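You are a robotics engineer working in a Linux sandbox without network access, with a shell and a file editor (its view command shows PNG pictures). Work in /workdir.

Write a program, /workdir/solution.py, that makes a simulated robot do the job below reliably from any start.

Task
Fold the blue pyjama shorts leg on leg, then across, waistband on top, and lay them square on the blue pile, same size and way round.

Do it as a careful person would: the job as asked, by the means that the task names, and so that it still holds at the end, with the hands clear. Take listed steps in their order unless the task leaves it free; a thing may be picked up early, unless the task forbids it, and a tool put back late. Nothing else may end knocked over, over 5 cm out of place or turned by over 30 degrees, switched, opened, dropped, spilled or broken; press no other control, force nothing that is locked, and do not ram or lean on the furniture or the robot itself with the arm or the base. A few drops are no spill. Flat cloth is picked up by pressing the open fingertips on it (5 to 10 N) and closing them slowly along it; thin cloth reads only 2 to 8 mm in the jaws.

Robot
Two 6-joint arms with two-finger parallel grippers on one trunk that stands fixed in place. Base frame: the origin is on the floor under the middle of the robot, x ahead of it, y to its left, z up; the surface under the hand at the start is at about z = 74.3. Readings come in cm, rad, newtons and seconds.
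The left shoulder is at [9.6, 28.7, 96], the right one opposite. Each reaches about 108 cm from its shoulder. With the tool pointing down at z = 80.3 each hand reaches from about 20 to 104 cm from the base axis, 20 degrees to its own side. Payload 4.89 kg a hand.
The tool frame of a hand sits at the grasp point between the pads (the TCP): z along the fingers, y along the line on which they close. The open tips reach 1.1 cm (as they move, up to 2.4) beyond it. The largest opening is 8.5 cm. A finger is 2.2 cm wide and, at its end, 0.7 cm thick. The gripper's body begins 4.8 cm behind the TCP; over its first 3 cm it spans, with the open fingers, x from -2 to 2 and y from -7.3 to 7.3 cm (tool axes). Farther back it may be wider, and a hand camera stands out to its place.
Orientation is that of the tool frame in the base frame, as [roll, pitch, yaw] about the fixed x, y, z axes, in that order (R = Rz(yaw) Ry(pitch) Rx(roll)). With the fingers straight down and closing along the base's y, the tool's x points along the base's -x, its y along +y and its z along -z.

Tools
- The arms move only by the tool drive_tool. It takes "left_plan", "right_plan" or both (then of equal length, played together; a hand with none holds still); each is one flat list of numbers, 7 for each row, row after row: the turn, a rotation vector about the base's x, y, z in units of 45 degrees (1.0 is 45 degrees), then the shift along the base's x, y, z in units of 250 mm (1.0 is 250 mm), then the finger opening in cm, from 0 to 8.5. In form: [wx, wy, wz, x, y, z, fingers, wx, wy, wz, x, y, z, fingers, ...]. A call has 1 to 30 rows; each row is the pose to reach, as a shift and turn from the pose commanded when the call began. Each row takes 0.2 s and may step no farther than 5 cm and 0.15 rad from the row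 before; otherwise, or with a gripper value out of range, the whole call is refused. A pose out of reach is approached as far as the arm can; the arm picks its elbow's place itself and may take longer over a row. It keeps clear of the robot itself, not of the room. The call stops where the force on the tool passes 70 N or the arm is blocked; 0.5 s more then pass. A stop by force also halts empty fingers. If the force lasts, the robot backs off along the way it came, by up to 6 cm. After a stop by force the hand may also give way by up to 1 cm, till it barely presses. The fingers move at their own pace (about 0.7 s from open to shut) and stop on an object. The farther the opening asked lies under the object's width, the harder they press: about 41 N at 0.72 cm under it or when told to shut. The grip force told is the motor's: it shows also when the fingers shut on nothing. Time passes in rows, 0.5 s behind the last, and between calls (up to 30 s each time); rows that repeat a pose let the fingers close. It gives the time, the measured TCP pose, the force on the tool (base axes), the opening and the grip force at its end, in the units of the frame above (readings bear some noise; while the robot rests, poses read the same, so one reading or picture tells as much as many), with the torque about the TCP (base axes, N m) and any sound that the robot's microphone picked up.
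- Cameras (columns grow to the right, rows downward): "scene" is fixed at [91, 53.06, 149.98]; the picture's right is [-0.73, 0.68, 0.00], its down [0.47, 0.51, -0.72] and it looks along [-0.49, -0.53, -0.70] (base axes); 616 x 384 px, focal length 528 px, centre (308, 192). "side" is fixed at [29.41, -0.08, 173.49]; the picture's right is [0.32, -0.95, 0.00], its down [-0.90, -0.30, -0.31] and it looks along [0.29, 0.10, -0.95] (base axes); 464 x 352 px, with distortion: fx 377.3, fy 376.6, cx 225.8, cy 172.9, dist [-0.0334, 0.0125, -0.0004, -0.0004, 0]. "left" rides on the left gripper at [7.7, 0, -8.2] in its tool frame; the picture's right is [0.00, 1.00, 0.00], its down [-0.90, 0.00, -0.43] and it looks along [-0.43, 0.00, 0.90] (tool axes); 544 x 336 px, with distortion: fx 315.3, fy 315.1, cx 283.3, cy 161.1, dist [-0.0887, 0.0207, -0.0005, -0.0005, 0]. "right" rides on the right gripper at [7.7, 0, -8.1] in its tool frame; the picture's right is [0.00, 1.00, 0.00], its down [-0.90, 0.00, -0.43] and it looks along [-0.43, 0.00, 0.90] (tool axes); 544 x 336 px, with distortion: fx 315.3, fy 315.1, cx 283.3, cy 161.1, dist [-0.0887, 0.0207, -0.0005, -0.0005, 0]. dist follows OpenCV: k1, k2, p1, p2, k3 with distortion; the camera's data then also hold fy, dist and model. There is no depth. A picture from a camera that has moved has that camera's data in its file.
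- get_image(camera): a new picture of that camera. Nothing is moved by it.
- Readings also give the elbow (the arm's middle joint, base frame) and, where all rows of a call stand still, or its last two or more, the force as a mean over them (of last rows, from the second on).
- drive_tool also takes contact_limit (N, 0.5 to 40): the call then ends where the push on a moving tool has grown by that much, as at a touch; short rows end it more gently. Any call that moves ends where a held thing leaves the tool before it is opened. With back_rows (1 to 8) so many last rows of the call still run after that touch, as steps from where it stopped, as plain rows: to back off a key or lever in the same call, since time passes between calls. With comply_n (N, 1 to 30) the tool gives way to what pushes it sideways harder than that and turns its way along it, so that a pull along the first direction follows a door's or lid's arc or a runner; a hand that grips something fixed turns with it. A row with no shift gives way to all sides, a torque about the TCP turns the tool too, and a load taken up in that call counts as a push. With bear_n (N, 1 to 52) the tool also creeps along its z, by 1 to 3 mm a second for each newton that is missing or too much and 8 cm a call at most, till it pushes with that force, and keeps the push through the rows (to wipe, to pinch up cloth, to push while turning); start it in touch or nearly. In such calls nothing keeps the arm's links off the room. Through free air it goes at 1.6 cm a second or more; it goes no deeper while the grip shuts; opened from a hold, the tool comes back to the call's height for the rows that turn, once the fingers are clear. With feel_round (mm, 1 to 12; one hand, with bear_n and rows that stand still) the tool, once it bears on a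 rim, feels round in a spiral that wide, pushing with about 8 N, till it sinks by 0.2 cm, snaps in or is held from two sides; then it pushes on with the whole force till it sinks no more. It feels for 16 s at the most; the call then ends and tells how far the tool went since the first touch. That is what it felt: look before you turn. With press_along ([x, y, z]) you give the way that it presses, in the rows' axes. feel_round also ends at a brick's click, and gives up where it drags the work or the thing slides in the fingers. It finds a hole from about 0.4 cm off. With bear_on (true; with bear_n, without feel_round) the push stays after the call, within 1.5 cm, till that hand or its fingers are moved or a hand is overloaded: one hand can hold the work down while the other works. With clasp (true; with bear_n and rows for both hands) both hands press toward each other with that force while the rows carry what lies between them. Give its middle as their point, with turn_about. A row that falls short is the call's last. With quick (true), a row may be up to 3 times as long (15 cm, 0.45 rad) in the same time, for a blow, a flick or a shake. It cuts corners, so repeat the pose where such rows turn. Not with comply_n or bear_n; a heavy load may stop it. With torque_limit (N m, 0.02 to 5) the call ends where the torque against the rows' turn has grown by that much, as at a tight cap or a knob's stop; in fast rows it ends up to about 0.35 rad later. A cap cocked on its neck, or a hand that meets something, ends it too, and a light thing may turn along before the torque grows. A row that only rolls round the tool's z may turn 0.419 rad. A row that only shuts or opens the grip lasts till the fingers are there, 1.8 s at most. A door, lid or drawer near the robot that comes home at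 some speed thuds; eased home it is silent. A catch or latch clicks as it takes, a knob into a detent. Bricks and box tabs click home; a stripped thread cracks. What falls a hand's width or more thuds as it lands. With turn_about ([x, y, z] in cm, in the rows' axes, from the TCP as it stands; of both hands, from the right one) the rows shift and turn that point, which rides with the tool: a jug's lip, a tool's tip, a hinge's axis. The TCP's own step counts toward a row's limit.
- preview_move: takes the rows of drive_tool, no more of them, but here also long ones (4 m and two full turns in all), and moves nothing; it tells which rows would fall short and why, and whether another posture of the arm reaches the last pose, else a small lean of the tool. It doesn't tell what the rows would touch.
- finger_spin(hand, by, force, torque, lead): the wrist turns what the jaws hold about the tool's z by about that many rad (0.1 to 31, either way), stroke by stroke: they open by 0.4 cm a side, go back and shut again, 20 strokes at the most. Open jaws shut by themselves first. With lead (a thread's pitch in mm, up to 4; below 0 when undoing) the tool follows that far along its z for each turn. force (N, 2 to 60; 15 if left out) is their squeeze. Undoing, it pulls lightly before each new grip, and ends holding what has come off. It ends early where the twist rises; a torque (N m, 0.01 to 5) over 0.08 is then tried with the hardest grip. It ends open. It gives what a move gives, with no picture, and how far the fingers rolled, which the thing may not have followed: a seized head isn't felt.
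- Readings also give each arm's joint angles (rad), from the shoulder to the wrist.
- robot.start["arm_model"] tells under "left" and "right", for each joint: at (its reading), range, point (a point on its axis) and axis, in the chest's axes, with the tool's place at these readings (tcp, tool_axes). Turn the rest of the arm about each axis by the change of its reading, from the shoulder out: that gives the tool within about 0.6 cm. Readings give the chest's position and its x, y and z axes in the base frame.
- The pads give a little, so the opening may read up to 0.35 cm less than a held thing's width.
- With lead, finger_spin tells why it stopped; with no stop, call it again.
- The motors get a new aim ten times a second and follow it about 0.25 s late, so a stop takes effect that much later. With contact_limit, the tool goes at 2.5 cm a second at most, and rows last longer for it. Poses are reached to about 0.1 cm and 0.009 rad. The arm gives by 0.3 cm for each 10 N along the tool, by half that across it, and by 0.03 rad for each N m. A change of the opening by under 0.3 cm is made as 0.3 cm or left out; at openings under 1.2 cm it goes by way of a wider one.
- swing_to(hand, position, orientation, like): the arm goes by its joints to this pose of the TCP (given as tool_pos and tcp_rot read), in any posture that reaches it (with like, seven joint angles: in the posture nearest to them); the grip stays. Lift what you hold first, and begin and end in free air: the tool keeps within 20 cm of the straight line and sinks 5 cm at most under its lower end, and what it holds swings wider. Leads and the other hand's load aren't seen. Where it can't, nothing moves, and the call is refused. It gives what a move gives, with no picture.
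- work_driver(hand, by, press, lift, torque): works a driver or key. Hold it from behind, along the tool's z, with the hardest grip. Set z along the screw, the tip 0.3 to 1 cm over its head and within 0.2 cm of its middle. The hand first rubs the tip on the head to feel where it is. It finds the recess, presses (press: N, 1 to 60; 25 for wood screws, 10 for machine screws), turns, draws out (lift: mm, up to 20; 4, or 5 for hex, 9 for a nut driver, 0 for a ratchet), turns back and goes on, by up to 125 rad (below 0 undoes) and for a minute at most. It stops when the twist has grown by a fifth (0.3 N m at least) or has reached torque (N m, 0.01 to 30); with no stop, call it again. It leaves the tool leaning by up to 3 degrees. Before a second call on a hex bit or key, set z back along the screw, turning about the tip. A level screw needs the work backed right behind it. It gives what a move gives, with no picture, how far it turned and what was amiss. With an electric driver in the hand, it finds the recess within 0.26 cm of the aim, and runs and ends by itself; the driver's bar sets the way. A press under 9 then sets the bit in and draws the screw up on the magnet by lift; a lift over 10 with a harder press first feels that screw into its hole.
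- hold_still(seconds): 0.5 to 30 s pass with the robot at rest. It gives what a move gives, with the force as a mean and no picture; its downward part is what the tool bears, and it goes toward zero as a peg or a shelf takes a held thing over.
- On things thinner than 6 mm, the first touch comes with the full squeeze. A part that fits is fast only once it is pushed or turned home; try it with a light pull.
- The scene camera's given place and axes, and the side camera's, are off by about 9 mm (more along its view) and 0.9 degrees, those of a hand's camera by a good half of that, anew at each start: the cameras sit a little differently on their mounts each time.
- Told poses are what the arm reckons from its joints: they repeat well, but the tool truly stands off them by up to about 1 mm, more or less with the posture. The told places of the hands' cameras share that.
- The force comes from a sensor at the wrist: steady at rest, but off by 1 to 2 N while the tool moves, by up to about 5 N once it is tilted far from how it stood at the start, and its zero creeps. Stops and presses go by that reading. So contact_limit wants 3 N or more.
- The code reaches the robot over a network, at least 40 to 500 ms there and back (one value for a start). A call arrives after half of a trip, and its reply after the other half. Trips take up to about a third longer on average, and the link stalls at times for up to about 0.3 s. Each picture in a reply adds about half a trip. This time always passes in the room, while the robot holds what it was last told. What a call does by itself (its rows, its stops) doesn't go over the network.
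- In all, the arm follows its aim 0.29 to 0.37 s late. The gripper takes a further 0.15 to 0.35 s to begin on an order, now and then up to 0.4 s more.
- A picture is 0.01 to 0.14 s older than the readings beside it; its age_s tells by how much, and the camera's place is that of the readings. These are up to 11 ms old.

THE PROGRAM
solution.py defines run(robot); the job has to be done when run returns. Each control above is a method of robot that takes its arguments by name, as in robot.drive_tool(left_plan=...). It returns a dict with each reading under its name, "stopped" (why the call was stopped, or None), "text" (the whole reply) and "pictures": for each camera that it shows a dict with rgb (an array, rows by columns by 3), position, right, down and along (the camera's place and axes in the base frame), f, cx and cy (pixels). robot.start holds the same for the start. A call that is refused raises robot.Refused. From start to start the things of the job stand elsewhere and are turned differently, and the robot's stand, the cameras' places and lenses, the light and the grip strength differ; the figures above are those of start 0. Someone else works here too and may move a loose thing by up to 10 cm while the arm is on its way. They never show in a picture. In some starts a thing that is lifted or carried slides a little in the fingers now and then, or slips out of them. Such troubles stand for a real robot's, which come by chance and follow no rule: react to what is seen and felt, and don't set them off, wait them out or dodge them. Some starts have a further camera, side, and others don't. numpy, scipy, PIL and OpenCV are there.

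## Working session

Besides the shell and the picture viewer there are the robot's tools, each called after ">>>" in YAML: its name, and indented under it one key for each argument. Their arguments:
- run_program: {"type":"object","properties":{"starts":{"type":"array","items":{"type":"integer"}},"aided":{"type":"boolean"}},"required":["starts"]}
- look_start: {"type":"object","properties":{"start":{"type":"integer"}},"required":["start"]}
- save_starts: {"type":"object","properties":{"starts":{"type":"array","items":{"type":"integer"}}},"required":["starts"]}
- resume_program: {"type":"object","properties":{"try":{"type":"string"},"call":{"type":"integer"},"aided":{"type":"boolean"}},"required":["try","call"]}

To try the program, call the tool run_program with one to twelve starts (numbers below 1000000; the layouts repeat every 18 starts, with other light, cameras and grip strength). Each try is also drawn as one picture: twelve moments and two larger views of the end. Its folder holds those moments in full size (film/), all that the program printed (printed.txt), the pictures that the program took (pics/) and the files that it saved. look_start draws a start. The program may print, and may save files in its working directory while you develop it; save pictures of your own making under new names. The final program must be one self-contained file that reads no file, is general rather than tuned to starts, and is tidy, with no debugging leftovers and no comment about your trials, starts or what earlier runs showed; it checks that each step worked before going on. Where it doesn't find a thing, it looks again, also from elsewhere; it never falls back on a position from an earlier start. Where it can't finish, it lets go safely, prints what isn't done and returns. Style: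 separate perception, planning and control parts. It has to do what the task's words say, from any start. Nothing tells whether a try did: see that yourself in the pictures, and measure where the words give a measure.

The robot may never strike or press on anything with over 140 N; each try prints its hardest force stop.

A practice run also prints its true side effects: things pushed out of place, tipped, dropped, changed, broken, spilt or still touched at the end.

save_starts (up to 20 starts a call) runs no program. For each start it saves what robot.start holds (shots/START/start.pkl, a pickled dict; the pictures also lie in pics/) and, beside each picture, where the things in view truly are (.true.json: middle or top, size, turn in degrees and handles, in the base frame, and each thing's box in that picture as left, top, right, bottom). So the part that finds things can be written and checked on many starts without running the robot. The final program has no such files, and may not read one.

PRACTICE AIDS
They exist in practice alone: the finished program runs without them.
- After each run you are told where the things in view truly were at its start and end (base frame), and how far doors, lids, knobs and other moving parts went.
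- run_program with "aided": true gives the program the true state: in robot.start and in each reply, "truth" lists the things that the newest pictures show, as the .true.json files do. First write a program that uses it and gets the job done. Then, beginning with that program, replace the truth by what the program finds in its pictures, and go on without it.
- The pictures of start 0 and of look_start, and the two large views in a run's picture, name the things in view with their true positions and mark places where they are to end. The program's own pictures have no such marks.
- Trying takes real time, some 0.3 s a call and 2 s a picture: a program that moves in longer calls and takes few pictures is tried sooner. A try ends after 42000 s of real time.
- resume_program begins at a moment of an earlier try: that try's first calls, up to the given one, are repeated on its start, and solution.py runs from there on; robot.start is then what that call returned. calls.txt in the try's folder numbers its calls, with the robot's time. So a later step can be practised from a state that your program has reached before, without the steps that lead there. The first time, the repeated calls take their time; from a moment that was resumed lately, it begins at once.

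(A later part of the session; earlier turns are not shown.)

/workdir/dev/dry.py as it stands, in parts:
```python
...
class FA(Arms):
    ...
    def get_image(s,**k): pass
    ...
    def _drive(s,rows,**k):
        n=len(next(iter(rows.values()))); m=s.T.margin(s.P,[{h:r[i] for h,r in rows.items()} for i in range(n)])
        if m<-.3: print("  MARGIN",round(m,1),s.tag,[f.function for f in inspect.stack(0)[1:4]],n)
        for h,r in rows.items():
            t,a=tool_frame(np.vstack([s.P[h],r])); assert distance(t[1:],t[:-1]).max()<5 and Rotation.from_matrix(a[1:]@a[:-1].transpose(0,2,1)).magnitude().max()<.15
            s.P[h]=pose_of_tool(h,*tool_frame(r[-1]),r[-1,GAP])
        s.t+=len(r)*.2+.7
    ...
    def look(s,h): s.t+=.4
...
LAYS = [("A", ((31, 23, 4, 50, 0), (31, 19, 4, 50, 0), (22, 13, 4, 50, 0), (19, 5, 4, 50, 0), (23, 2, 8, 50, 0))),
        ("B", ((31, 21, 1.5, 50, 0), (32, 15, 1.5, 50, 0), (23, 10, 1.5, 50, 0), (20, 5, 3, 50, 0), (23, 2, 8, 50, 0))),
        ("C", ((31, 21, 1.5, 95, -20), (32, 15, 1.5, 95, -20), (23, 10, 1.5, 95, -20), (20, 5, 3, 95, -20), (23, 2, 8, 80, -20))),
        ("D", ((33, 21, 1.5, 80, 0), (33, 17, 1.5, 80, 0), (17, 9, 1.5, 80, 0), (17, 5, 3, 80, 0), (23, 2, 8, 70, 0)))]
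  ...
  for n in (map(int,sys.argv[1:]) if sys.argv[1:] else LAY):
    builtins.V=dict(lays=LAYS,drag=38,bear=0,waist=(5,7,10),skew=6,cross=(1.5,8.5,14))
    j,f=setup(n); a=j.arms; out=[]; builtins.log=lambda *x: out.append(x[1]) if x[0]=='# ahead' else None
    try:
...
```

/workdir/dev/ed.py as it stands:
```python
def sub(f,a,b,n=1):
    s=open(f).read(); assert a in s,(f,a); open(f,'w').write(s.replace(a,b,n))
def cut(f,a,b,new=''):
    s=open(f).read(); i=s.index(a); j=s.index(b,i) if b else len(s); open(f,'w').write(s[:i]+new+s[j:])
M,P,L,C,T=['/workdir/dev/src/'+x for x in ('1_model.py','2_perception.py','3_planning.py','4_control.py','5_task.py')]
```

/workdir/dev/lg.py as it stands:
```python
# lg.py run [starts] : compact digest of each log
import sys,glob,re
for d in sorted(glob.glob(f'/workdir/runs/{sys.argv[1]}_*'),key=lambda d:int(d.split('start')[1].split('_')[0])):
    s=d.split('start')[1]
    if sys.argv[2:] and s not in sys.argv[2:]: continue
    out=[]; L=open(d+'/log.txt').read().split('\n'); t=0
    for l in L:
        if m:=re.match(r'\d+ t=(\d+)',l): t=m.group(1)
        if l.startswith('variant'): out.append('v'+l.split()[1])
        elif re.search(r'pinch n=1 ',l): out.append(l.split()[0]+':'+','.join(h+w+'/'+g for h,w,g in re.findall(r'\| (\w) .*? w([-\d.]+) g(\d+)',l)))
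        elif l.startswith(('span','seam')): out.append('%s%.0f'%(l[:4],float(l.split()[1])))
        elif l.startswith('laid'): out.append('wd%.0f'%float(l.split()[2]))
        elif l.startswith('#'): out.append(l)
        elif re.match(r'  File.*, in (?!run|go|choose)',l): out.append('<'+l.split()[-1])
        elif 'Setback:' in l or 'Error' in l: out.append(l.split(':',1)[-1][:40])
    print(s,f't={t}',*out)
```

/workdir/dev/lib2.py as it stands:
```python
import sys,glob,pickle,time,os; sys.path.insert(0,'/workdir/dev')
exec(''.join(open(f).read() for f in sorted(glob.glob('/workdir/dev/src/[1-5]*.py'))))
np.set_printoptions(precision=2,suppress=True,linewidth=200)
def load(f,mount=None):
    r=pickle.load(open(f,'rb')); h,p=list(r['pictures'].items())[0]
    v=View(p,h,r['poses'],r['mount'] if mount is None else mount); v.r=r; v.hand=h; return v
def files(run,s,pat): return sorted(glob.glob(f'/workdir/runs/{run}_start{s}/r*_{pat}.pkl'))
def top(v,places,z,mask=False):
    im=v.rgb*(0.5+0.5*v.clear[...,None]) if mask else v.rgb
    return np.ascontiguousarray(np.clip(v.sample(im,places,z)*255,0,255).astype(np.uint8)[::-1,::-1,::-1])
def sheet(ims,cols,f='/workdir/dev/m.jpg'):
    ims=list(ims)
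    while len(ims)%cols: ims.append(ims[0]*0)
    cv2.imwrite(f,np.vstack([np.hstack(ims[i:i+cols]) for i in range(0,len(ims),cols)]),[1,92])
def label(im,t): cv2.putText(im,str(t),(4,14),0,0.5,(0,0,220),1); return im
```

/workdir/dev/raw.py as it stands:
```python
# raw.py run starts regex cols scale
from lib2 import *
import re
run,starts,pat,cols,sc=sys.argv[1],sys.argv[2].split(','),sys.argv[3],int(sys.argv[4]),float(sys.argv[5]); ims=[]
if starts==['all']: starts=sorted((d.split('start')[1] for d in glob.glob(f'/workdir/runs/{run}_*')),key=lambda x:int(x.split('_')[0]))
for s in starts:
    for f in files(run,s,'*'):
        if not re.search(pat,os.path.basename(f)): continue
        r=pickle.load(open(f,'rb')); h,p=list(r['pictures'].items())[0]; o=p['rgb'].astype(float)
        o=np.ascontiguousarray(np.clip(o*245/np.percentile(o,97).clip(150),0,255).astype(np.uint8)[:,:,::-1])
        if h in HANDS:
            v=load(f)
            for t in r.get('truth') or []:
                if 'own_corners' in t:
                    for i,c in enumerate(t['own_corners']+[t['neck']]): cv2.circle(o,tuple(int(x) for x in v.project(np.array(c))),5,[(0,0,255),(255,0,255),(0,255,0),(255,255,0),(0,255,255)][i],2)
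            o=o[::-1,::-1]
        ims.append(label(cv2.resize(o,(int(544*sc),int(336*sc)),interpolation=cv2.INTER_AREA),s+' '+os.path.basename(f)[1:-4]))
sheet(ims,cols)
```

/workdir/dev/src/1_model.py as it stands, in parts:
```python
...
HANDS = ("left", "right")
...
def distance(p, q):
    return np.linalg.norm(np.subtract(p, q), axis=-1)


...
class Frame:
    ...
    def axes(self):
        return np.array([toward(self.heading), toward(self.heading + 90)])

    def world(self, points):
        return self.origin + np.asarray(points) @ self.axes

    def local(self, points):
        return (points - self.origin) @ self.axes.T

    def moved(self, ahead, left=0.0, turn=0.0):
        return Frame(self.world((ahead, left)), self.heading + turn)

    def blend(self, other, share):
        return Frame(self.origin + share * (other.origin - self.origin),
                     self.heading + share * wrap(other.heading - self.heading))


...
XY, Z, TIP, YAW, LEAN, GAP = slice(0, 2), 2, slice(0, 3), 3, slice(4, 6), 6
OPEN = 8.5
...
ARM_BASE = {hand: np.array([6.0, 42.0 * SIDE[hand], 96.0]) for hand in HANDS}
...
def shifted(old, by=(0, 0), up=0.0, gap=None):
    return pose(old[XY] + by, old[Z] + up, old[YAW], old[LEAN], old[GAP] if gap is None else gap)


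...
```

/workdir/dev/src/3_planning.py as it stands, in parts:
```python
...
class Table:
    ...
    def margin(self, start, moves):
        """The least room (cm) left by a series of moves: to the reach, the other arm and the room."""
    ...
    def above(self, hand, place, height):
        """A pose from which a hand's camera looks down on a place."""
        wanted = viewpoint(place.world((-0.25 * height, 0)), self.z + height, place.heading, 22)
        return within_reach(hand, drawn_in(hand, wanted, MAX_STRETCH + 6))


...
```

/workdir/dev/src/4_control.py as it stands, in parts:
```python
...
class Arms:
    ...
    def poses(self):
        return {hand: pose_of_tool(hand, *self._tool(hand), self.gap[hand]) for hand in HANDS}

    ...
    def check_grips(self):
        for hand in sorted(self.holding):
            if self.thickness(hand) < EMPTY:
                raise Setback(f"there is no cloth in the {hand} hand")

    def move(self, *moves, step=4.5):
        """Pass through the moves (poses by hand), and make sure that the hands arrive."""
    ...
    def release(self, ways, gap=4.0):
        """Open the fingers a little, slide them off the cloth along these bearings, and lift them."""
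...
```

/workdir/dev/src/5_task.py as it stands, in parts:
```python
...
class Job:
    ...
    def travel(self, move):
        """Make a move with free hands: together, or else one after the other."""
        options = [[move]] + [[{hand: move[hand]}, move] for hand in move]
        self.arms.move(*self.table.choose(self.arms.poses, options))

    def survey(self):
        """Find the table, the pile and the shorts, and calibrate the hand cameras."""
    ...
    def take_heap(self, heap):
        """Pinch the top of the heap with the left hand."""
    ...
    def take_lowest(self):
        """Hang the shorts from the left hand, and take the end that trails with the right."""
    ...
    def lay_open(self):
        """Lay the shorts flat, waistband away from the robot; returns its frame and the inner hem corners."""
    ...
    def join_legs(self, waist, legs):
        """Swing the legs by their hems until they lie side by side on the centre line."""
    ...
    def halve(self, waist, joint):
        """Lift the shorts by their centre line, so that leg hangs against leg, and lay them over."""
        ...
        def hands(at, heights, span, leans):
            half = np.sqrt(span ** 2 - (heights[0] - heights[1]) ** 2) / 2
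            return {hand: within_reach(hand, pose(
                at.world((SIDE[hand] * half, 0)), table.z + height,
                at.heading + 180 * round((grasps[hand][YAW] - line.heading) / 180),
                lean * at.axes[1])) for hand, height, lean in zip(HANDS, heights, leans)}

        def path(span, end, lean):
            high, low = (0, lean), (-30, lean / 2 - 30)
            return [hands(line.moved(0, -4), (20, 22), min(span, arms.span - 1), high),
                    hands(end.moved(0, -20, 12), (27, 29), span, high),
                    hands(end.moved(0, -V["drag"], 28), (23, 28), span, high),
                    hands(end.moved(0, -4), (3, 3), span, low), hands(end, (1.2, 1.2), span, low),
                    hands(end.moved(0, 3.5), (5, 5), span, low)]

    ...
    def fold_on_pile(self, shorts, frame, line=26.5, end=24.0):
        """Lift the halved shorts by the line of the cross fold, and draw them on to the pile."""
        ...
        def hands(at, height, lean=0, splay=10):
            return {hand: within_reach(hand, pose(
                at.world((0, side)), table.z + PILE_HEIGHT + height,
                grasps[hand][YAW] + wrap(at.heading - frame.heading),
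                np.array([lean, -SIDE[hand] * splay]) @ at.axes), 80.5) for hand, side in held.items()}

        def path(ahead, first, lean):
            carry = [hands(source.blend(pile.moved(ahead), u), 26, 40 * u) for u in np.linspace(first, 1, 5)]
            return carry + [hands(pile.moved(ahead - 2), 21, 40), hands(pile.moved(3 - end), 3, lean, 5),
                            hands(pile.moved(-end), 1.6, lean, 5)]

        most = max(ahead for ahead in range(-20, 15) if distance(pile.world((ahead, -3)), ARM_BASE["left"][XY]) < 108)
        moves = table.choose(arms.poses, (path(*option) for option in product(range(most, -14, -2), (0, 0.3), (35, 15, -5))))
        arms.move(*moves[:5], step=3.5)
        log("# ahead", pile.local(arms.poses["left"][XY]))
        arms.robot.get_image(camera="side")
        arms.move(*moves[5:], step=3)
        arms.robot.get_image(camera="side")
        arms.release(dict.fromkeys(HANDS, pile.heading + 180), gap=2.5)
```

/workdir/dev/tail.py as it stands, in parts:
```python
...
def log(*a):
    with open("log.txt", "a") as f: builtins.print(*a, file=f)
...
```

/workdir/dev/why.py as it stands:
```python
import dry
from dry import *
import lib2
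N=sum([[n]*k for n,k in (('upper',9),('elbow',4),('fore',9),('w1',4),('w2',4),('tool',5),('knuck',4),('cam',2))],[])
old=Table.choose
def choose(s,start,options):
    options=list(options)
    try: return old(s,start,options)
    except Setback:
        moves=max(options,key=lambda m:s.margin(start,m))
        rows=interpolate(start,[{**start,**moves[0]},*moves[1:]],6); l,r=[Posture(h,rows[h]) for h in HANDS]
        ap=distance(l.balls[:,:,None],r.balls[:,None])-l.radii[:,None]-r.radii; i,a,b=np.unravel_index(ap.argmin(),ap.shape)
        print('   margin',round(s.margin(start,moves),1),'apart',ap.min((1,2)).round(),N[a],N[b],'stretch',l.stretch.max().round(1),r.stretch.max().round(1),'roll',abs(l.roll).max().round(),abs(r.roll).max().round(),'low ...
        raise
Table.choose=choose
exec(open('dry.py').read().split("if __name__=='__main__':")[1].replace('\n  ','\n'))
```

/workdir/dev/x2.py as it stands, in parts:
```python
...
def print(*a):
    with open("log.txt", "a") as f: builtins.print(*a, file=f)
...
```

```bash
cd /workdir/dev; python - <<'E'
from ed import *
cut(T,'        def path(ahead, first, lean):',None,'''        def path(ahead, first, lean):
            carry = [hands(source.blend(pile.moved(ahead), u), 27, 40 * u) for u in np.linspace(first, 1, 5)]
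            return carry + [hands(pile.moved(ahead), 22.5, 40), hands(pile.moved(ahead - 4), 19.5, 40),
                            hands(pile.moved(ahead / 2 - 11), 16.5, 40), hands(pile.moved(1.5 - end), 3.5, lean, 5),
                            hands(pile.moved(-end), 1.6, lean, 5)]

        most = max(ahead for ahead in range(-20, 5) if distance(pile.world((ahead, -3)), ARM_BASE["left"][XY]) < 108)
        moves = table.choose(arms.poses, (path(*option) for option in product(range(most, -14, -2), (0, 0.3), (35, 15, -5))))
        arms.move(*moves[:5], step=3.5)
        log("# ahead", pile.local(arms.poses["left"][XY]))
        V["hook"](self, hands, moves)
        arms.release(dict.fromkeys(HANDS, pile.heading + 180), gap=2.5)
''')
E
cat > hook.py <<'E'
def hook(j, hands, moves):
    a, pile, t = j.arms, j.pile, j.table
    def report(name):
        if not hasattr(a.robot, "tag"): return
        a.robot.tag = "lay" + name; T = {}
        for cam in ("scene", "right"):
            for q in a.robot.get_image(camera=cam).get("truth") or []: T["S" if "neck" in q else round(q["centre"][2] - t.z) > 1] = q
        S = T["S"]; log("#", name, pile.local(np.array(S["own_corners"] + [S["neck"]])[:, :2])[:, 0].round(1), True in T and (pile.local(np.array(T[True]["centre"][:2])) + (13.4, 15.4)).round(1))
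    def slow(): a.move(*moves[4:], step=3); report("Q")
    def fling(turn, run, name):
        far = hands(pile.moved(turn), 27, 20)
        rows = [{h: shifted(p, x * pile.axes[0], z - 27) for h, p in far.items()} for x, z in ((-run, 29), (-run / 2, 29), (0, 29), (0, 23), (-1, 12))]
        if t.margin(a.poses, [far] + rows + moves[-2:]) < -0.5: log("# nofling", name); return False
        a.move({h: shifted(p, up=-11, by=-3 * pile.axes[0]) for h, p in far.items()}, rows[2], step=3); a.move(rows[0], step=2); a.move(*[rows[0]] * 6)
        a._drive({h: np.array([r[h] for r in rows[1:]]) for h in HANDS}, quick=True); a.check_grips()
        a.move(*moves[-2:], step=3); report(name); return True
    most = pile.local(a.poses["left"][XY])[0]
    slow()
    if most < 3.5 or V["k"] % 2:
        did = fling(min(-11, most - 2), 20, "F20") and fling(min(-11, most - 2), 27, "F27")
E
cat > e8.py <<'E'
V = {}
def go(spy):
    j = spy.job = Job(spy); arms = j.arms
    k = int(np.argmin(abs(np.array(SIG) - spy.start["pictures"]["scene"]["position"][0])))
    V.update(k=k, drag=38, waist=[(5, 8.5, 12), (3.5, 8.5, 12)][k // 2 % 2], skew=5, cross=(1.5, 8.5, 14))
    log("variant", k, V); V["hook"] = hook
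    def tag(t): spy.tag = t
    old = arms.tighten
    def tighten(*a): old(*a); spy.tag == "halve" and spy.get_image("scene")
    arms.tighten = tighten
    tag("survey"); heap = j.survey(); log(j.table.z, j.table.front, j.table.depth, len(j.table.plants), j.table.plants.mean(0), j.pile)
    tag("lowest"); j.take_heap(heap); j.take_lowest()
    tag("open"); r = j.lay_open()
    tag("join"); r = j.join_legs(*r)
    tag("halve"); r = j.halve(*r)
    tag("cross"); j.fold_on_pile(*r)
    tag("end"); c = j.pile.moved(-13.5, -15); spy.get_image("scene")
    for at, h in ((c, 45), (c.moved(0, -15, 90), 30)):
        j.travel({"left": j.table.at("left", 15, 35, 25, 0, OPEN), "right": j.table.above("right", at, h)}); arms.look("right")
E
cat hook.py >> e8.py; cat mk.py
python - <<'E'
from ed import *
sub('dry.py',"builtins.V=dict(lays=LAYS,drag=38,bear=0,","exec(open('hook.py').read()); builtins.V=dict(hook=hook,k=1,drag=38,")
sub('dry.py',"assert distance(t[1:],t[:-1]).max()<5 and","assert distance(t[1:],t[:-1]).max()<5+10*bool(k.get('quick')) and")
sub('dry.py',"if x[0]=='# ahead' else","if x[0] in('# ahead','# nofling') else")
E
python why.py
```

```text
# mk.py exp.py starts... -> solution.py
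import sys,glob,pickle
sig=[float(pickle.load(open(f'/workdir/shots/{s}/start.pkl','rb'))['pictures']['scene']['position'][0]) for s in sys.argv[2:]]
src=''.join(open(f).read() for f in sorted(glob.glob('/workdir/dev/src/[1-5]*.py')))
open('/workdir/solution.py','w').write(src+open('/workdir/dev/tail.py').read()+f'SIG={sig}\n'+open('/workdir/dev/'+sys.argv[1]).read())
  MARGIN -0.6 halve ['move', 'release', 'halve'] 8Traceback (most recent call last):
  File "/workdir/dev/why.py", line 16, in <module>
    exec(open('dry.py').read().split("if __name__=='__main__':")[1].replace('\n  ','\n'))
    ~~~~^^^^^^^^^^^^^^^^^^^^^^^^^^^^^^^^^^^^^^^^^^^^^^^^^^^^^^^^^^^^^^^^^^^^^^^^^^^^^^^^^
  File "<string>", line 12, in <module>
  File "<string>", line 1083, in fold_on_pile
  File "<string>", line 18, in hook
  File "<string>", line 9, in slow
  File "<string>", line 7, in report
AttributeError: 'NoneType' object has no attribute 'get'
```

```bash
cd /workdir/dev; sed -i 's/hasattr(a.robot, "tag")/hasattr(a.robot, "where")/' hook.py e8.py; python why.py
```

```text
  MARGIN -0.6 halve ['move', 'release', 'halve'] 8
0 ok 172 [ 1. 33.] -6 0.2 (0, 2, 40) [ 4.   -4.58]
1 ok 174 [-0. 41.] 6 0.4 (0, 2, 60) [ 4.   -4.58]
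  MARGIN -0.7 open ['move', 'lay_open', '<module>'] 14
2 ok 160 [ 7.71 31.  ] 2 0.1 (0, 2, 0) [ 4.   -4.58] F27
4 ok 172 [-9. 32.] -2 0.1 (0, 2, 60) [ 4.   -4.58]
  MARGIN -0.6 halve ['move', 'release', 'halve'] 8
6 ok 174 [ 1. 34.] -2 0.0 (0, 2, 20) [-5.   -4.58]
  MARGIN -0.9 halve ['move', 'release', 'halve'] 8
7 ok 148 [ 3.05 34.  ] -2 0.0 (0, 2, 20) [ 4.   -4.58] F20
  MARGIN -1.0 halve ['move', 'release', 'halve'] 8
12 ok 173 [-2. 37.] -10 0.0 (0, 2, 60) [ 2.   -4.58]
  MARGIN -0.3 halve ['move', 'release', 'halve'] 9
13 ok 149 [ 8.19 32.  ] -2 0.0 (0, 2, 0) [ 4.   -4.58] F20
  MARGIN -3.1 cross ['move', 'release', 'fold_on_pile'] 8
14 ok 162 [ 0.96 34.  ] -6 0.4 (0, 2, 0) [ 4.   -4.58] F27
15 ok 173 [ 3. 34.] -2 0.0 (0, 2, 0) [ 4.   -4.58]
  MARGIN -0.9 halve ['move', 'halve', '<module>'] 17
  MARGIN -1.6 halve ['move', 'release', 'halve'] 8
16 ok 172 [-11.  37.] -10 0.1 (0, -2, 60) [ 4.   -4.58]
17 ok 173 [-6. 34.] 2 0.1 (0, 2, 40) [-8.   -4.58]
```

```bash
cd /workdir/dev
python mk.py e8.py 0 2 4 6 7 12 13 14 16 17 1 15
```

```text
(no output)
```

>>> run_program:
  starts: [0,2,4,6,7,12,13,14,16,17,1,15]
  aided: true

```text
start 0: the program ran to its end; ended at 161 s after 92 calls; force stops 0; side effects: none; picture: runs/029_start0/film.png
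truly, at the start (base frame, cm): blue pyjama shorts middle [48.9, 14.0, 76.9], its own corners (two of the hem, then the upper outer ends) [[50.7, 21.9, 74.4], [53.6, 4.5, 74.4], [48.3, 15.0, 76.4], [51.1, 16.3, 77.1]], the middle of its top edge [52.1, 21.6, 76.7], 21% lying open; folded pyjama shorts middle [54.9, -26.2, 76.7], turned -105.0 degrees; folded pyjama shorts middle [53.5, -25.0, 75.1], turned -107.0 degrees; snake plant middle [91.6, 62.7, 99.3], turned -82.0 degrees
truly, at the end (base frame, cm): blue pyjama shorts middle [45.7, 25.1, 75.7], its own corners (two of the hem, then the upper outer ends) [[38.8, 47.5, 76.3], [28.7, 7.1, 76.5], [57.1, 5.8, 75.9], [61.1, 41.2, 75.6]], the middle of its top edge [65.0, 23.0, 74.6], 45% lying open; folded pyjama shorts middle [54.9, -26.2, 76.7], turned -105.0 degrees; folded pyjama shorts middle [53.5, -25.0, 75.1], turned -107.0 degrees
Setback('the corner is not where it was')

start 2: the program ran to its end; ended at 189 s after 95 calls; force stops 0; side effects: none; picture: runs/029_start2/film.png
truly, at the start (base frame, cm): blue pyjama shorts middle [44.9, -0.8, 75.9], its own corners (two of the hem, then the upper outer ends) [[47.2, 7.0, 73.5], [49.1, -10.6, 73.5], [44.4, 0.2, 75.4], [47.3, 1.4, 76.1]], the middle of its top edge [48.5, 6.6, 75.8], 21% lying open; folded pyjama shorts middle [58.6, -39.9, 75.7], turned -78.0 degrees; folded pyjama shorts middle [57.0, -39.7, 74.1], turned -80.0 degrees
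truly, at the end (base frame, cm): blue pyjama shorts middle [48.7, 10.3, 74.7], its own corners (two of the hem, then the upper outer ends) [[34.0, 25.6, 73.5], [38.6, -12.5, 76.5], [64.6, -5.9, 75.2], [60.3, 29.8, 74.3]], the middle of its top edge [67.8, 12.4, 73.6], 46% lying open; folded pyjama shorts middle [58.6, -39.9, 75.7], turned -78.0 degrees; folded pyjama shorts middle [57.0, -39.7, 74.1], turned -80.0 degrees
Setback('the corner is not where it was')

start 4: the program ran to its end; ended at 233 s after 131 calls; force stops 0; side effects: none; picture: runs/029_start4/film.png
truly, at the start (base frame, cm): blue pyjama shorts middle [72.8, 13.1, 76.6], its own corners (two of the hem, then the upper outer ends) [[75.2, 20.8, 74.1], [76.9, 3.3, 74.1], [72.3, 14.1, 76.1], [75.2, 15.3, 76.8]], the middle of its top edge [76.5, 20.5, 76.4], 21% lying open; folded pyjama shorts middle [81.9, -30.1, 76.4], turned -74.0 degrees
truly, at the end (base frame, cm): blue pyjama shorts middle [79.4, -28.1, 78.4], its own corners (two of the hem, then the upper outer ends) [[91.7, -36.4, 78.3], [90.9, -39.0, 77.7], [95.1, -30.1, 81.0], [95.3, -28.3, 78.1]], the middle of its top edge [91.4, -14.1, 78.8], 30% lying open; folded pyjama shorts middle [81.9, -30.1, 76.4], turned -74.0 degrees; folded pyjama shorts middle [79.8, -29.6, 74.8], turned -77.0 degrees; succulent middle [112.3, -56.0, 79.2], turned -104.0 degrees

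start 6: the program ran to its end; ended at 210 s after 118 calls; force stops 0; side effects: pyjama shorts is still touched; picture: runs/029_start6/film.png
truly, at the start (base frame, cm): blue pyjama shorts middle [67.6, -5.0, 75.7], its own corners (two of the hem, then the upper outer ends) [[71.8, 1.9, 73.2], [69.1, -15.5, 73.2], [67.3, -3.8, 75.1], [70.5, -3.5, 75.8]], the middle of its top edge [73.0, 1.2, 75.5], 21% lying open; folded pyjama shorts middle [74.6, -47.4, 75.5], turned -77.0 degrees; folded pyjama shorts middle [72.6, -47.0, 73.8], turned -80.0 degrees
truly, at the end (base frame, cm): blue pyjama shorts middle [77.6, 5.0, 74.2], its own corners (two of the hem, then the upper outer ends) [[82.9, 35.7, 76.1], [76.0, -29.4, 73.6], [90.3, -13.0, 73.7], [89.0, 23.1, 74.0]], the middle of its top edge [91.3, 4.4, 73.2], 49% lying open; folded pyjama shorts middle [72.6, -47.0, 73.8], turned -80.0 degrees; folded pyjama shorts middle [74.6, -47.4, 75.5], turned -77.0 degrees
Setback('the shorts would not lie open')

start 7: the program ran to its end; ended at 181 s after 93 calls; force stops 0; side effects: none; picture: runs/029_start7/film.png
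truly, at the start (base frame, cm): blue pyjama shorts middle [48.3, 8.0, 77.1], its own corners (two of the hem, then the upper outer ends) [[50.1, 15.9, 74.6], [53.0, -1.5, 74.6], [47.6, 9.1, 76.6], [50.5, 10.4, 77.3]], the middle of its top edge [51.4, 15.6, 76.9], 21% lying open; folded pyjama shorts middle [45.2, -29.6, 76.9], turned -98.0 degrees; folded pyjama shorts middle [43.2, -29.2, 75.2], turned -101.0 degrees
truly, at the end (base frame, cm): blue pyjama shorts middle [48.8, 21.5, 75.8], its own corners (two of the hem, then the upper outer ends) [[39.7, 43.0, 76.3], [31.7, 3.6, 77.0], [59.3, 2.3, 76.7], [67.0, 36.4, 75.8]], the middle of its top edge [69.0, 18.1, 74.7], 47% lying open; folded pyjama shorts middle [45.2, -29.6, 76.9], turned -98.0 degrees; folded pyjama shorts middle [43.2, -29.2, 75.2], turned -101.0 degrees
Setback('the corner is not where it was')

start 12: the program ran to its end; ended at 272 s after 144 calls; force stops 0; side effects: none; picture: runs/029_start12/film.png
truly, at the start (base frame, cm): blue pyjama shorts middle [72.2, 4.9, 76.2], its own corners (two of the hem, then the upper outer ends) [[76.2, 11.9, 73.7], [73.9, -5.6, 73.7], [71.9, 6.0, 75.7], [75.0, 6.4, 76.4]], the middle of its top edge [77.4, 11.2, 76.0], 21% lying open; folded pyjama shorts middle [81.1, -31.4, 76.0], turned -84.0 degrees; folded pyjama shorts middle [79.2, -31.8, 74.4], turned -87.0 degrees
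truly, at the end (base frame, cm): blue pyjama shorts middle [74.9, -31.0, 78.6], its own corners (two of the hem, then the upper outer ends) [[84.5, -40.4, 77.0], [82.0, -44.9, 77.4], [88.7, -35.4, 78.1], [85.4, -35.3, 77.4]], the middle of its top edge [87.8, -18.0, 77.4], 26% lying open; folded pyjama shorts middle [81.1, -31.4, 76.0], turned -84.0 degrees; folded pyjama shorts middle [79.1, -31.8, 74.4], turned -87.0 degrees

start 13: the program ran to its end; ended at 203 s after 121 calls; force stops 0; side effects: pyjama shorts is still touched; picture: runs/029_start13/film.png
truly, at the start (base frame, cm): blue pyjama shorts middle [43.0, 5.4, 75.8], its own corners (two of the hem, then the upper outer ends) [[45.9, 13.0, 73.3], [46.4, -4.6, 73.3], [42.6, 6.5, 75.3], [45.6, 7.4, 76.0]], the middle of its top edge [47.2, 12.5, 75.6], 21% lying open; folded pyjama shorts middle [49.0, -33.8, 75.6], turned -83.0 degrees; folded pyjama shorts middle [47.2, -33.7, 73.9], turned -86.0 degrees
truly, at the end (base frame, cm): blue pyjama shorts middle [63.8, 13.7, 74.1], its own corners (two of the hem, then the upper outer ends) [[68.0, 46.7, 75.7], [64.5, -18.8, 74.8], [74.6, -5.6, 73.6], [77.7, 31.6, 74.2]], the middle of its top edge [76.0, 13.2, 73.4], 46% lying open; snake plant middle [84.7, 60.5, 98.2], turned -79.0 degrees; folded pyjama shorts middle [48.9, -33.9, 75.6], turned -84.0 degrees; folded pyjama shorts middle [47.2, -33.7, 73.9], turned -86.0 degrees
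Setback('the shorts would not lie open')

start 14: the program ran to its end; ended at 153 s after 95 calls; force stops 0; side effects: none; picture: runs/029_start14/film.png
truly, at the start (base frame, cm): blue pyjama shorts middle [53.2, 1.9, 76.6], its own corners (two of the hem, then the upper outer ends) [[55.8, 9.6, 74.1], [57.0, -8.0, 74.2], [52.7, 3.0, 76.1], [55.7, 4.0, 76.8]], the middle of its top edge [57.1, 9.2, 76.5], 21% lying open; folded pyjama shorts middle [63.7, -37.6, 76.4], turned -60.0 degrees; folded pyjama shorts middle [61.0, -37.2, 74.8], turned -63.0 degrees
truly, at the end (base frame, cm): blue pyjama shorts middle [43.0, 13.3, 75.4], its own corners (two of the hem, then the upper outer ends) [[30.9, 30.5, 75.3], [34.8, -10.1, 76.8], [58.7, -2.8, 75.0], [54.6, 33.1, 75.5]], the middle of its top edge [62.5, 16.2, 74.2], 46% lying open; folded pyjama shorts middle [63.7, -37.6, 76.4], turned -60.0 degrees; folded pyjama shorts middle [61.0, -37.2, 74.8], turned -63.0 degrees
Setback('the corner is not where it was')

start 16: the program ran to its end; ended at 317 s after 147 calls; force stops 0; side effects: none; picture: runs/029_start16/film.png
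truly, at the start (base frame, cm): blue pyjama shorts middle [60.5, 29.6, 76.2], its own corners (two of the hem, then the upper outer ends) [[63.9, 36.9, 73.7], [63.2, 19.3, 73.7], [60.1, 30.7, 75.7], [63.2, 31.4, 76.4]], the middle of its top edge [65.2, 36.3, 76.0], 21% lying open; folded pyjama shorts middle [70.8, -6.0, 76.0], turned -104.0 degrees; folded pyjama shorts middle [69.5, -4.8, 74.3], turned -106.0 degrees
truly, at the end (base frame, cm): blue pyjama shorts middle [71.7, -3.4, 78.2], its own corners (two of the hem, then the upper outer ends) [[82.1, 3.2, 76.9], [69.3, -23.1, 75.9], [82.8, -14.5, 78.7], [89.5, -4.5, 76.3]], the middle of its top edge [86.5, 2.6, 79.5], 35% lying open; folded pyjama shorts middle [70.8, -6.0, 76.0], turned -104.0 degrees; folded pyjama shorts middle [69.5, -4.8, 74.3], turned -106.0 degrees

start 17: the program ran to its end; ended at 157 s after 96 calls; force stops 0; side effects: none; picture: runs/029_start17/film.png
truly, at the start (base frame, cm): blue pyjama shorts middle [74.1, 1.3, 76.8], its own corners (two of the hem, then the upper outer ends) [[78.1, 8.3, 74.3], [75.7, -9.2, 74.3], [73.8, 2.4, 76.2], [76.9, 2.9, 76.9]], the middle of its top edge [79.3, 7.6, 76.6], 21% lying open; folded pyjama shorts middle [80.2, -40.3, 76.6], turned -98.0 degrees; folded pyjama shorts middle [78.2, -39.8, 74.9], turned -101.0 degrees
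truly, at the end (base frame, cm): blue pyjama shorts middle [66.6, 14.4, 75.5], its own corners (two of the hem, then the upper outer ends) [[59.8, 37.4, 75.5], [51.5, -7.1, 76.9], [74.5, -5.3, 75.0], [83.2, 29.7, 75.6]], the middle of its top edge [84.6, 11.3, 74.3], 44% lying open; folded pyjama shorts middle [80.2, -40.3, 76.6], turned -98.0 degrees; folded pyjama shorts middle [78.2, -39.8, 74.9], turned -101.0 degrees
Setback('the corner is not where it was')

start 1: the program ran to its end; ended at 185 s after 93 calls; force stops 0; side effects: none; picture: runs/029_start1/film.png
truly, at the start (base frame, cm): blue pyjama shorts middle [50.6, 8.8, 77.1], its own corners (two of the hem, then the upper outer ends) [[52.7, 16.6, 74.6], [55.0, -0.9, 74.6], [50.0, 9.8, 76.6], [52.9, 11.0, 77.3]], the middle of its top edge [54.0, 16.2, 76.9], 21% lying open; folded pyjama shorts middle [59.5, -31.2, 76.9], turned -112.0 degrees; folded pyjama shorts middle [58.8, -29.5, 75.2], turned -115.0 degrees
truly, at the end (base frame, cm): blue pyjama shorts middle [48.0, 32.4, 75.8], its own corners (two of the hem, then the upper outer ends) [[38.6, 55.0, 76.6], [34.7, 9.6, 75.6], [61.5, 15.8, 75.2], [60.8, 50.5, 75.8]], the middle of its top edge [67.0, 32.7, 75.5], 46% lying open; folded pyjama shorts middle [59.5, -31.2, 76.9], turned -112.0 degrees; folded pyjama shorts middle [58.8, -29.5, 75.2], turned -115.0 degrees
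Setback('the corner is not where it was')

start 15: the program ran to its end; ended at 203 s after 118 calls; force stops 0; side effects: pyjama shorts is still touched; picture: runs/029_start15/film.png
truly, at the start (base frame, cm): blue pyjama shorts middle [56.0, 6.6, 76.9], its own corners (two of the hem, then the upper outer ends) [[60.3, 13.4, 74.5], [57.4, -3.9, 74.5], [55.8, 7.7, 76.4], [58.9, 8.1, 77.1]], the middle of its top edge [61.5, 12.7, 76.8], 21% lying open; folded pyjama shorts middle [64.6, -38.2, 76.7], turned -74.0 degrees; folded pyjama shorts middle [62.6, -37.9, 75.1], turned -76.0 degrees
truly, at the end (base frame, cm): blue pyjama shorts middle [71.0, 12.7, 75.8], its own corners (two of the hem, then the upper outer ends) [[73.9, 44.8, 76.9], [74.3, -18.6, 79.4], [80.6, -4.8, 74.9], [76.4, 29.0, 74.4]], the middle of its top edge [76.5, 11.5, 74.4], 44% lying open; folded pyjama shorts middle [64.6, -38.2, 76.7], turned -74.0 degrees; folded pyjama shorts middle [62.6, -37.9, 75.1], turned -76.0 degrees; snake plant middle [95.8, 60.0, 99.3], turned -77.0 degrees
Setback('the shorts would not lie open')
```

```bash
cd /workdir/dev; python lg.py 029; python raw.py 029 all 'join' 4 0.8; cp m.jpg m1.jpg; grep -A12 Traceback ../runs/029_start0/log.txt | tail -8; cat > x.py <<'E'
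from lib2 import *
ims=[]
for s in [0,1,2,4,6,7,12,13,14,15,16,17]:
    fs=[f for f in files('029',s,'left_open') if pickle.load(open(f,'rb'))['where']=='lay_open/see']; print(s,[os.path.basename(f)[1:4] for f in fs])
    v=load(fs[0]); o=np.ascontiguousarray(np.clip(v.rgb*240,0,255).astype(np.uint8)[::-1,::-1,::-1]); ims.append(label(cv2.resize(o,None,fx=.8,fy=.8),s))
sheet(ims,4)
E
python x.py
```

```text
0 t=161 v0 42:l0.39/40 54:r0.32/7 span41 71:l0.6/5 span62 # open 1395 [-6.16  0.85] # [([-32.0, 16.0], -35), ([-32.0, -17.0], 32)] <join_legs <find_waist_middle <<genexpr> <corner  the corner is not where it was
1 t=184 v10 43:l0.41/23 55:r0.27/16 span41 72:l0.32/90 span64 # open 1401 [-6.4   0.58] # [([-32.0, 14.0], -30), ([-32.0, -17.0], 34)] <join_legs <find_waist_middle <<genexpr> <corner  the corner is not where it was
2 t=189 v1 44:l0.41/72 56:r0.29/72 span42 73:l0.19/72 span63 # open 1410 [-5.38  1.3 ] # [([-34.0, 17.0], -41), ([-33.0, -18.0], 36)] <join_legs <find_waist_middle <<genexpr> <corner  the corner is not where it was
4 t=233 v2 42:l0.29/94 54:r0.23/95 span42 71:l0.21/95 span65 # open 1434 [-5.36  0.03] # [([-34.0, 15.0], -28), ([-31.0, -19.0], 46)] # joined 1078 [-32.77  -0.  ] [-33.67  -0.  ] 98:l0.65/56,r0.6/65 # ahead (0, 2, 60) span37 # halved 1090 [-47.32 -28.06] [1.88 0.28] 118:l0.68/51,r0.36/94 # ahead [ 4.04 -2.97] # Q [-5.6 -7.1 -0.6  0.1  0.3] [ 22.4 -33.2]
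6 t=210 v3 45:l0.17/84 57:r0.2/84 span45 74:l0.32/83 span64 # open 1378 [-12.11  10.67] # None 97:l0.49/17,r0.32/83 span61 # open 1197 [-14.93  10.23] # None 118:l0.32/84,r0.32/28 <lay_open  the shorts would not lie open
7 t=181 v4 42:l0.3/68 55:r0.18/67 span41 72:l0.67/7 span62 # open 1403 [-5.99  0.49] # [([-31.0, 16.0], -31), ([-32.0, -17.0], 32)] <join_legs <find_waist_middle <<genexpr> <corner  the corner is not where it was
12 t=272 v5 41:l0.21/29 53:r0.28/11 span44 69:l0.32/85 span63 # open 1338 [-9.08  0.96] # [([-31.0, 16.0], -43), ([-31.0, -15.0], 26)] # joined 1119 [-32.28  -0.  ] [-30.52  -0.  ] 98:l0.39/85,r0.37/86 # ahead (0, 2, 40) span36 # halved 1155 [-45.61 -30.19] [4.   0.66] 117:l0.6/54,r0.71/66 # ahead [ 1.77 -4.21] # Q [ -5.9 -11.2   0.9   0.2   0.5] [-0.  -0.1] # F20 [ -9.1 -12.9  -1.2  -4.3  -1.2] [-0.  -0.1] # F27 [-10.9 -13.8  -6.1  -9.5  -5.5] [-0.  -0.1]
13 t=203 v6 45:l0.62/9 57:r0.23/54 span41 74:l0.66/6 span63 # open 1402 [-7.12  1.18] # None 98:l0.47/35,r0.66/43 span60 # open 1145 [-20.28  -1.08] # None 121:l0.62/11,r0.43/53 <lay_open  the shorts would not lie open
14 t=153 v7 44:l0.28/34 56:r0.37/35 span43 73:l0.87/28 span63 # open 1412 [-7.59  2.41] # [([-31.0, 17.0], -39), ([-33.0, -16.0], 26)] <join_legs <find_waist_middle <<genexpr> <corner  the corner is not where it was
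15 t=203 v11 44:l0.23/48 56:r0.4/19 span43 72:l0.32/55 span63 # open 1275 [-9.03 -1.32] # None 95:l0.4/55,r0.59/8 span59 # open 1057 [-16.54  10.42] # None 118:l0.32/24,r0.65/39 <lay_open  the shorts would not lie open
16 t=316 v8 47:l0.52/12 59:r0.28/73 span42 76:l0.68/14 span64 # open 1348 [-7.66  1.22] # [([-32.0, 15.0], -36), ([-31.0, -17.0], 33)] # joined 1076 [-31.41  -0.  ] [-28.8  -0. ] # joined 1059 [-30.4   0. ] [-28.91   0.  ] 115:l0.36/73,r0.64/18 # ahead (0, -2, 60) span33 # halved 1092 [-43.73 -34.  ] [3.45 0.59] 134:l0.44/73,r0.36/30 # ahead [ 3.86 -6.68] # Q [ -4.7 -10.9   0.1   4.3  -0.3] [-0.1 -0.1]
17 t=157 v9 45:l0.16/75 57:r0.48/10 span42 74:l0.32/75 span64 # open 1353 [-6.72 -0.57] # [([-33.0, 14.0], -26), ([-30.0, -18.0], 40)] <join_legs <find_waist_middle <<genexpr> <corner  the corner is not where it was
    tag("join"); r = j.join_legs(*r)
                     ~~~~~~~~~~~^^^^
  File "solution.py", line 992, in join_legs
    middle = find_waist_middle(shorts, waist)
  File "solution.py", line 386, in find_waist_middle
    left, right = (shorts.corner(waist.heading + 45 * side, waist.world((-3, 18 * side))).tip for side in (1, -1))
    ^^^^^^^^^^^
  File "solution.py", line 386, in <genexpr>
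0 ['082', '084']
1 ['083', '085']
2 ['084', '086']
4 ['082']
6 ['085', '087', '108']
7 ['083', '085']
12 ['080', '082']
13 ['085', '087', '109', '111']
14 ['084', '086']
15 ['083', '085', '106', '108']
16 ['087', '089']
17 ['085', '087']
```

View /workdir/dev/m.jpg

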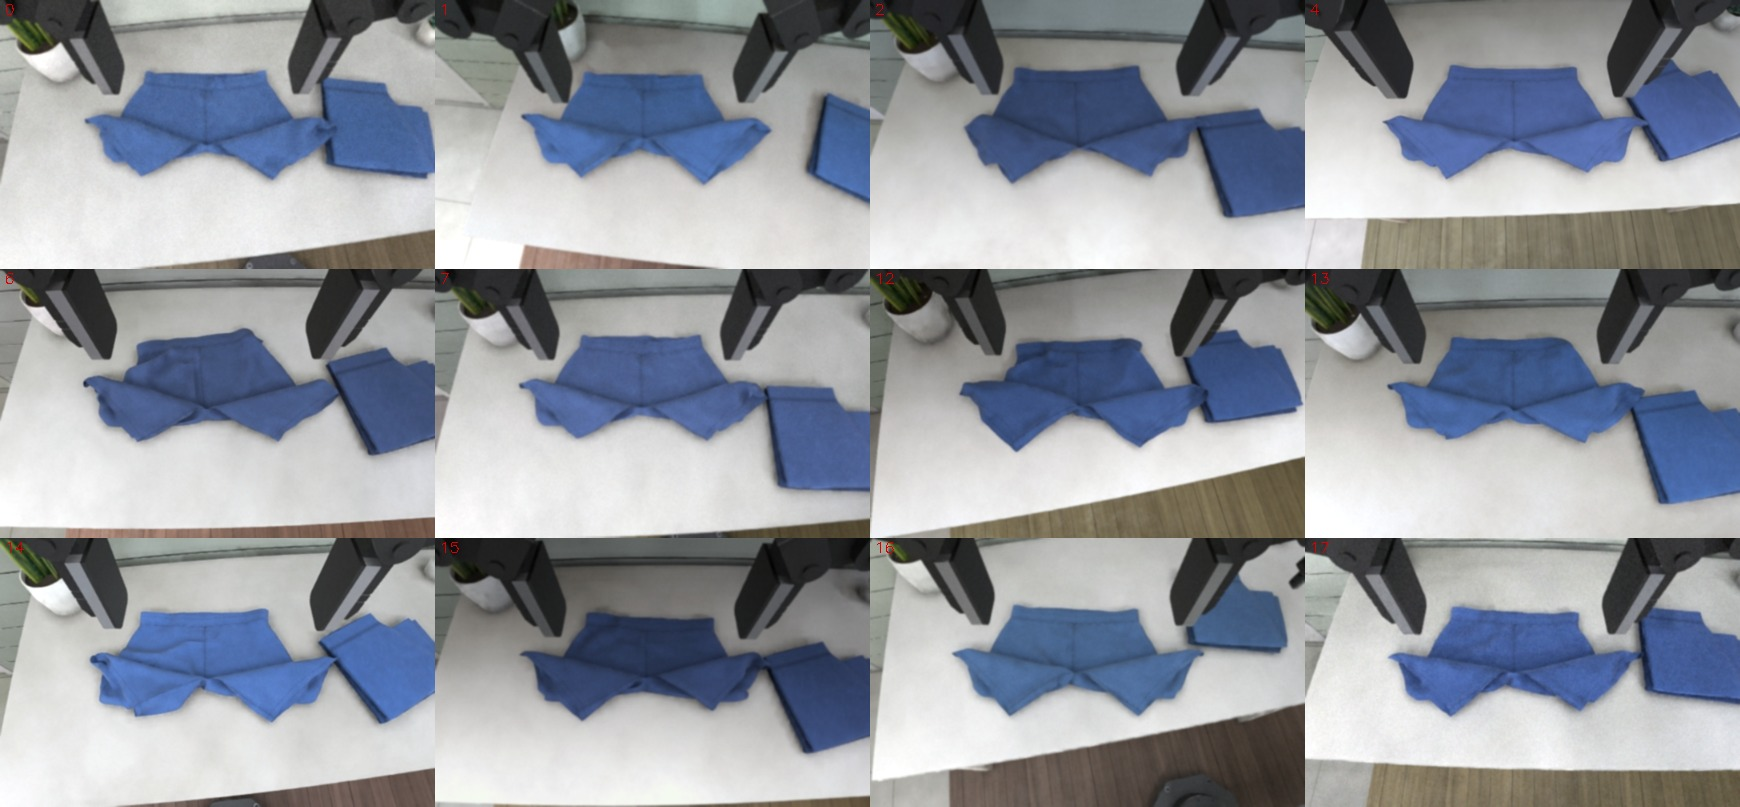

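View /workdir/dev/m1.jpg

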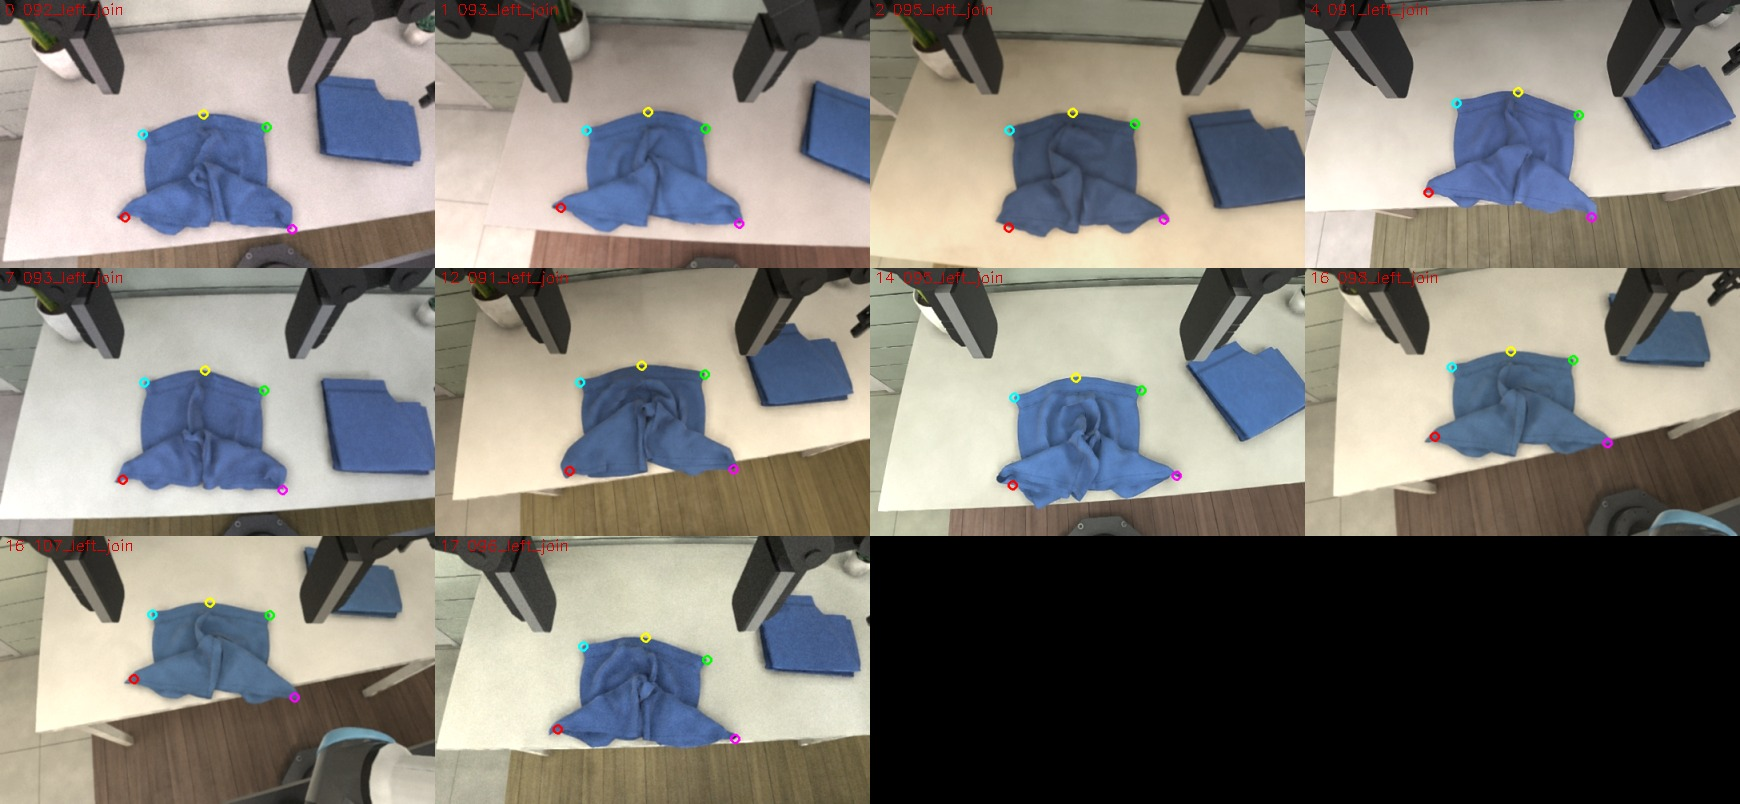

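```bash
cd /workdir/dev; python raw.py 029 4,12,16 'halve|scene_layQ|right_end' 7 0.5; cp m.jpg m1.jpg; python raw.py 029 6,13,15 'r10[689]_left_open' 4 0.7
```

```text
(no output)
```

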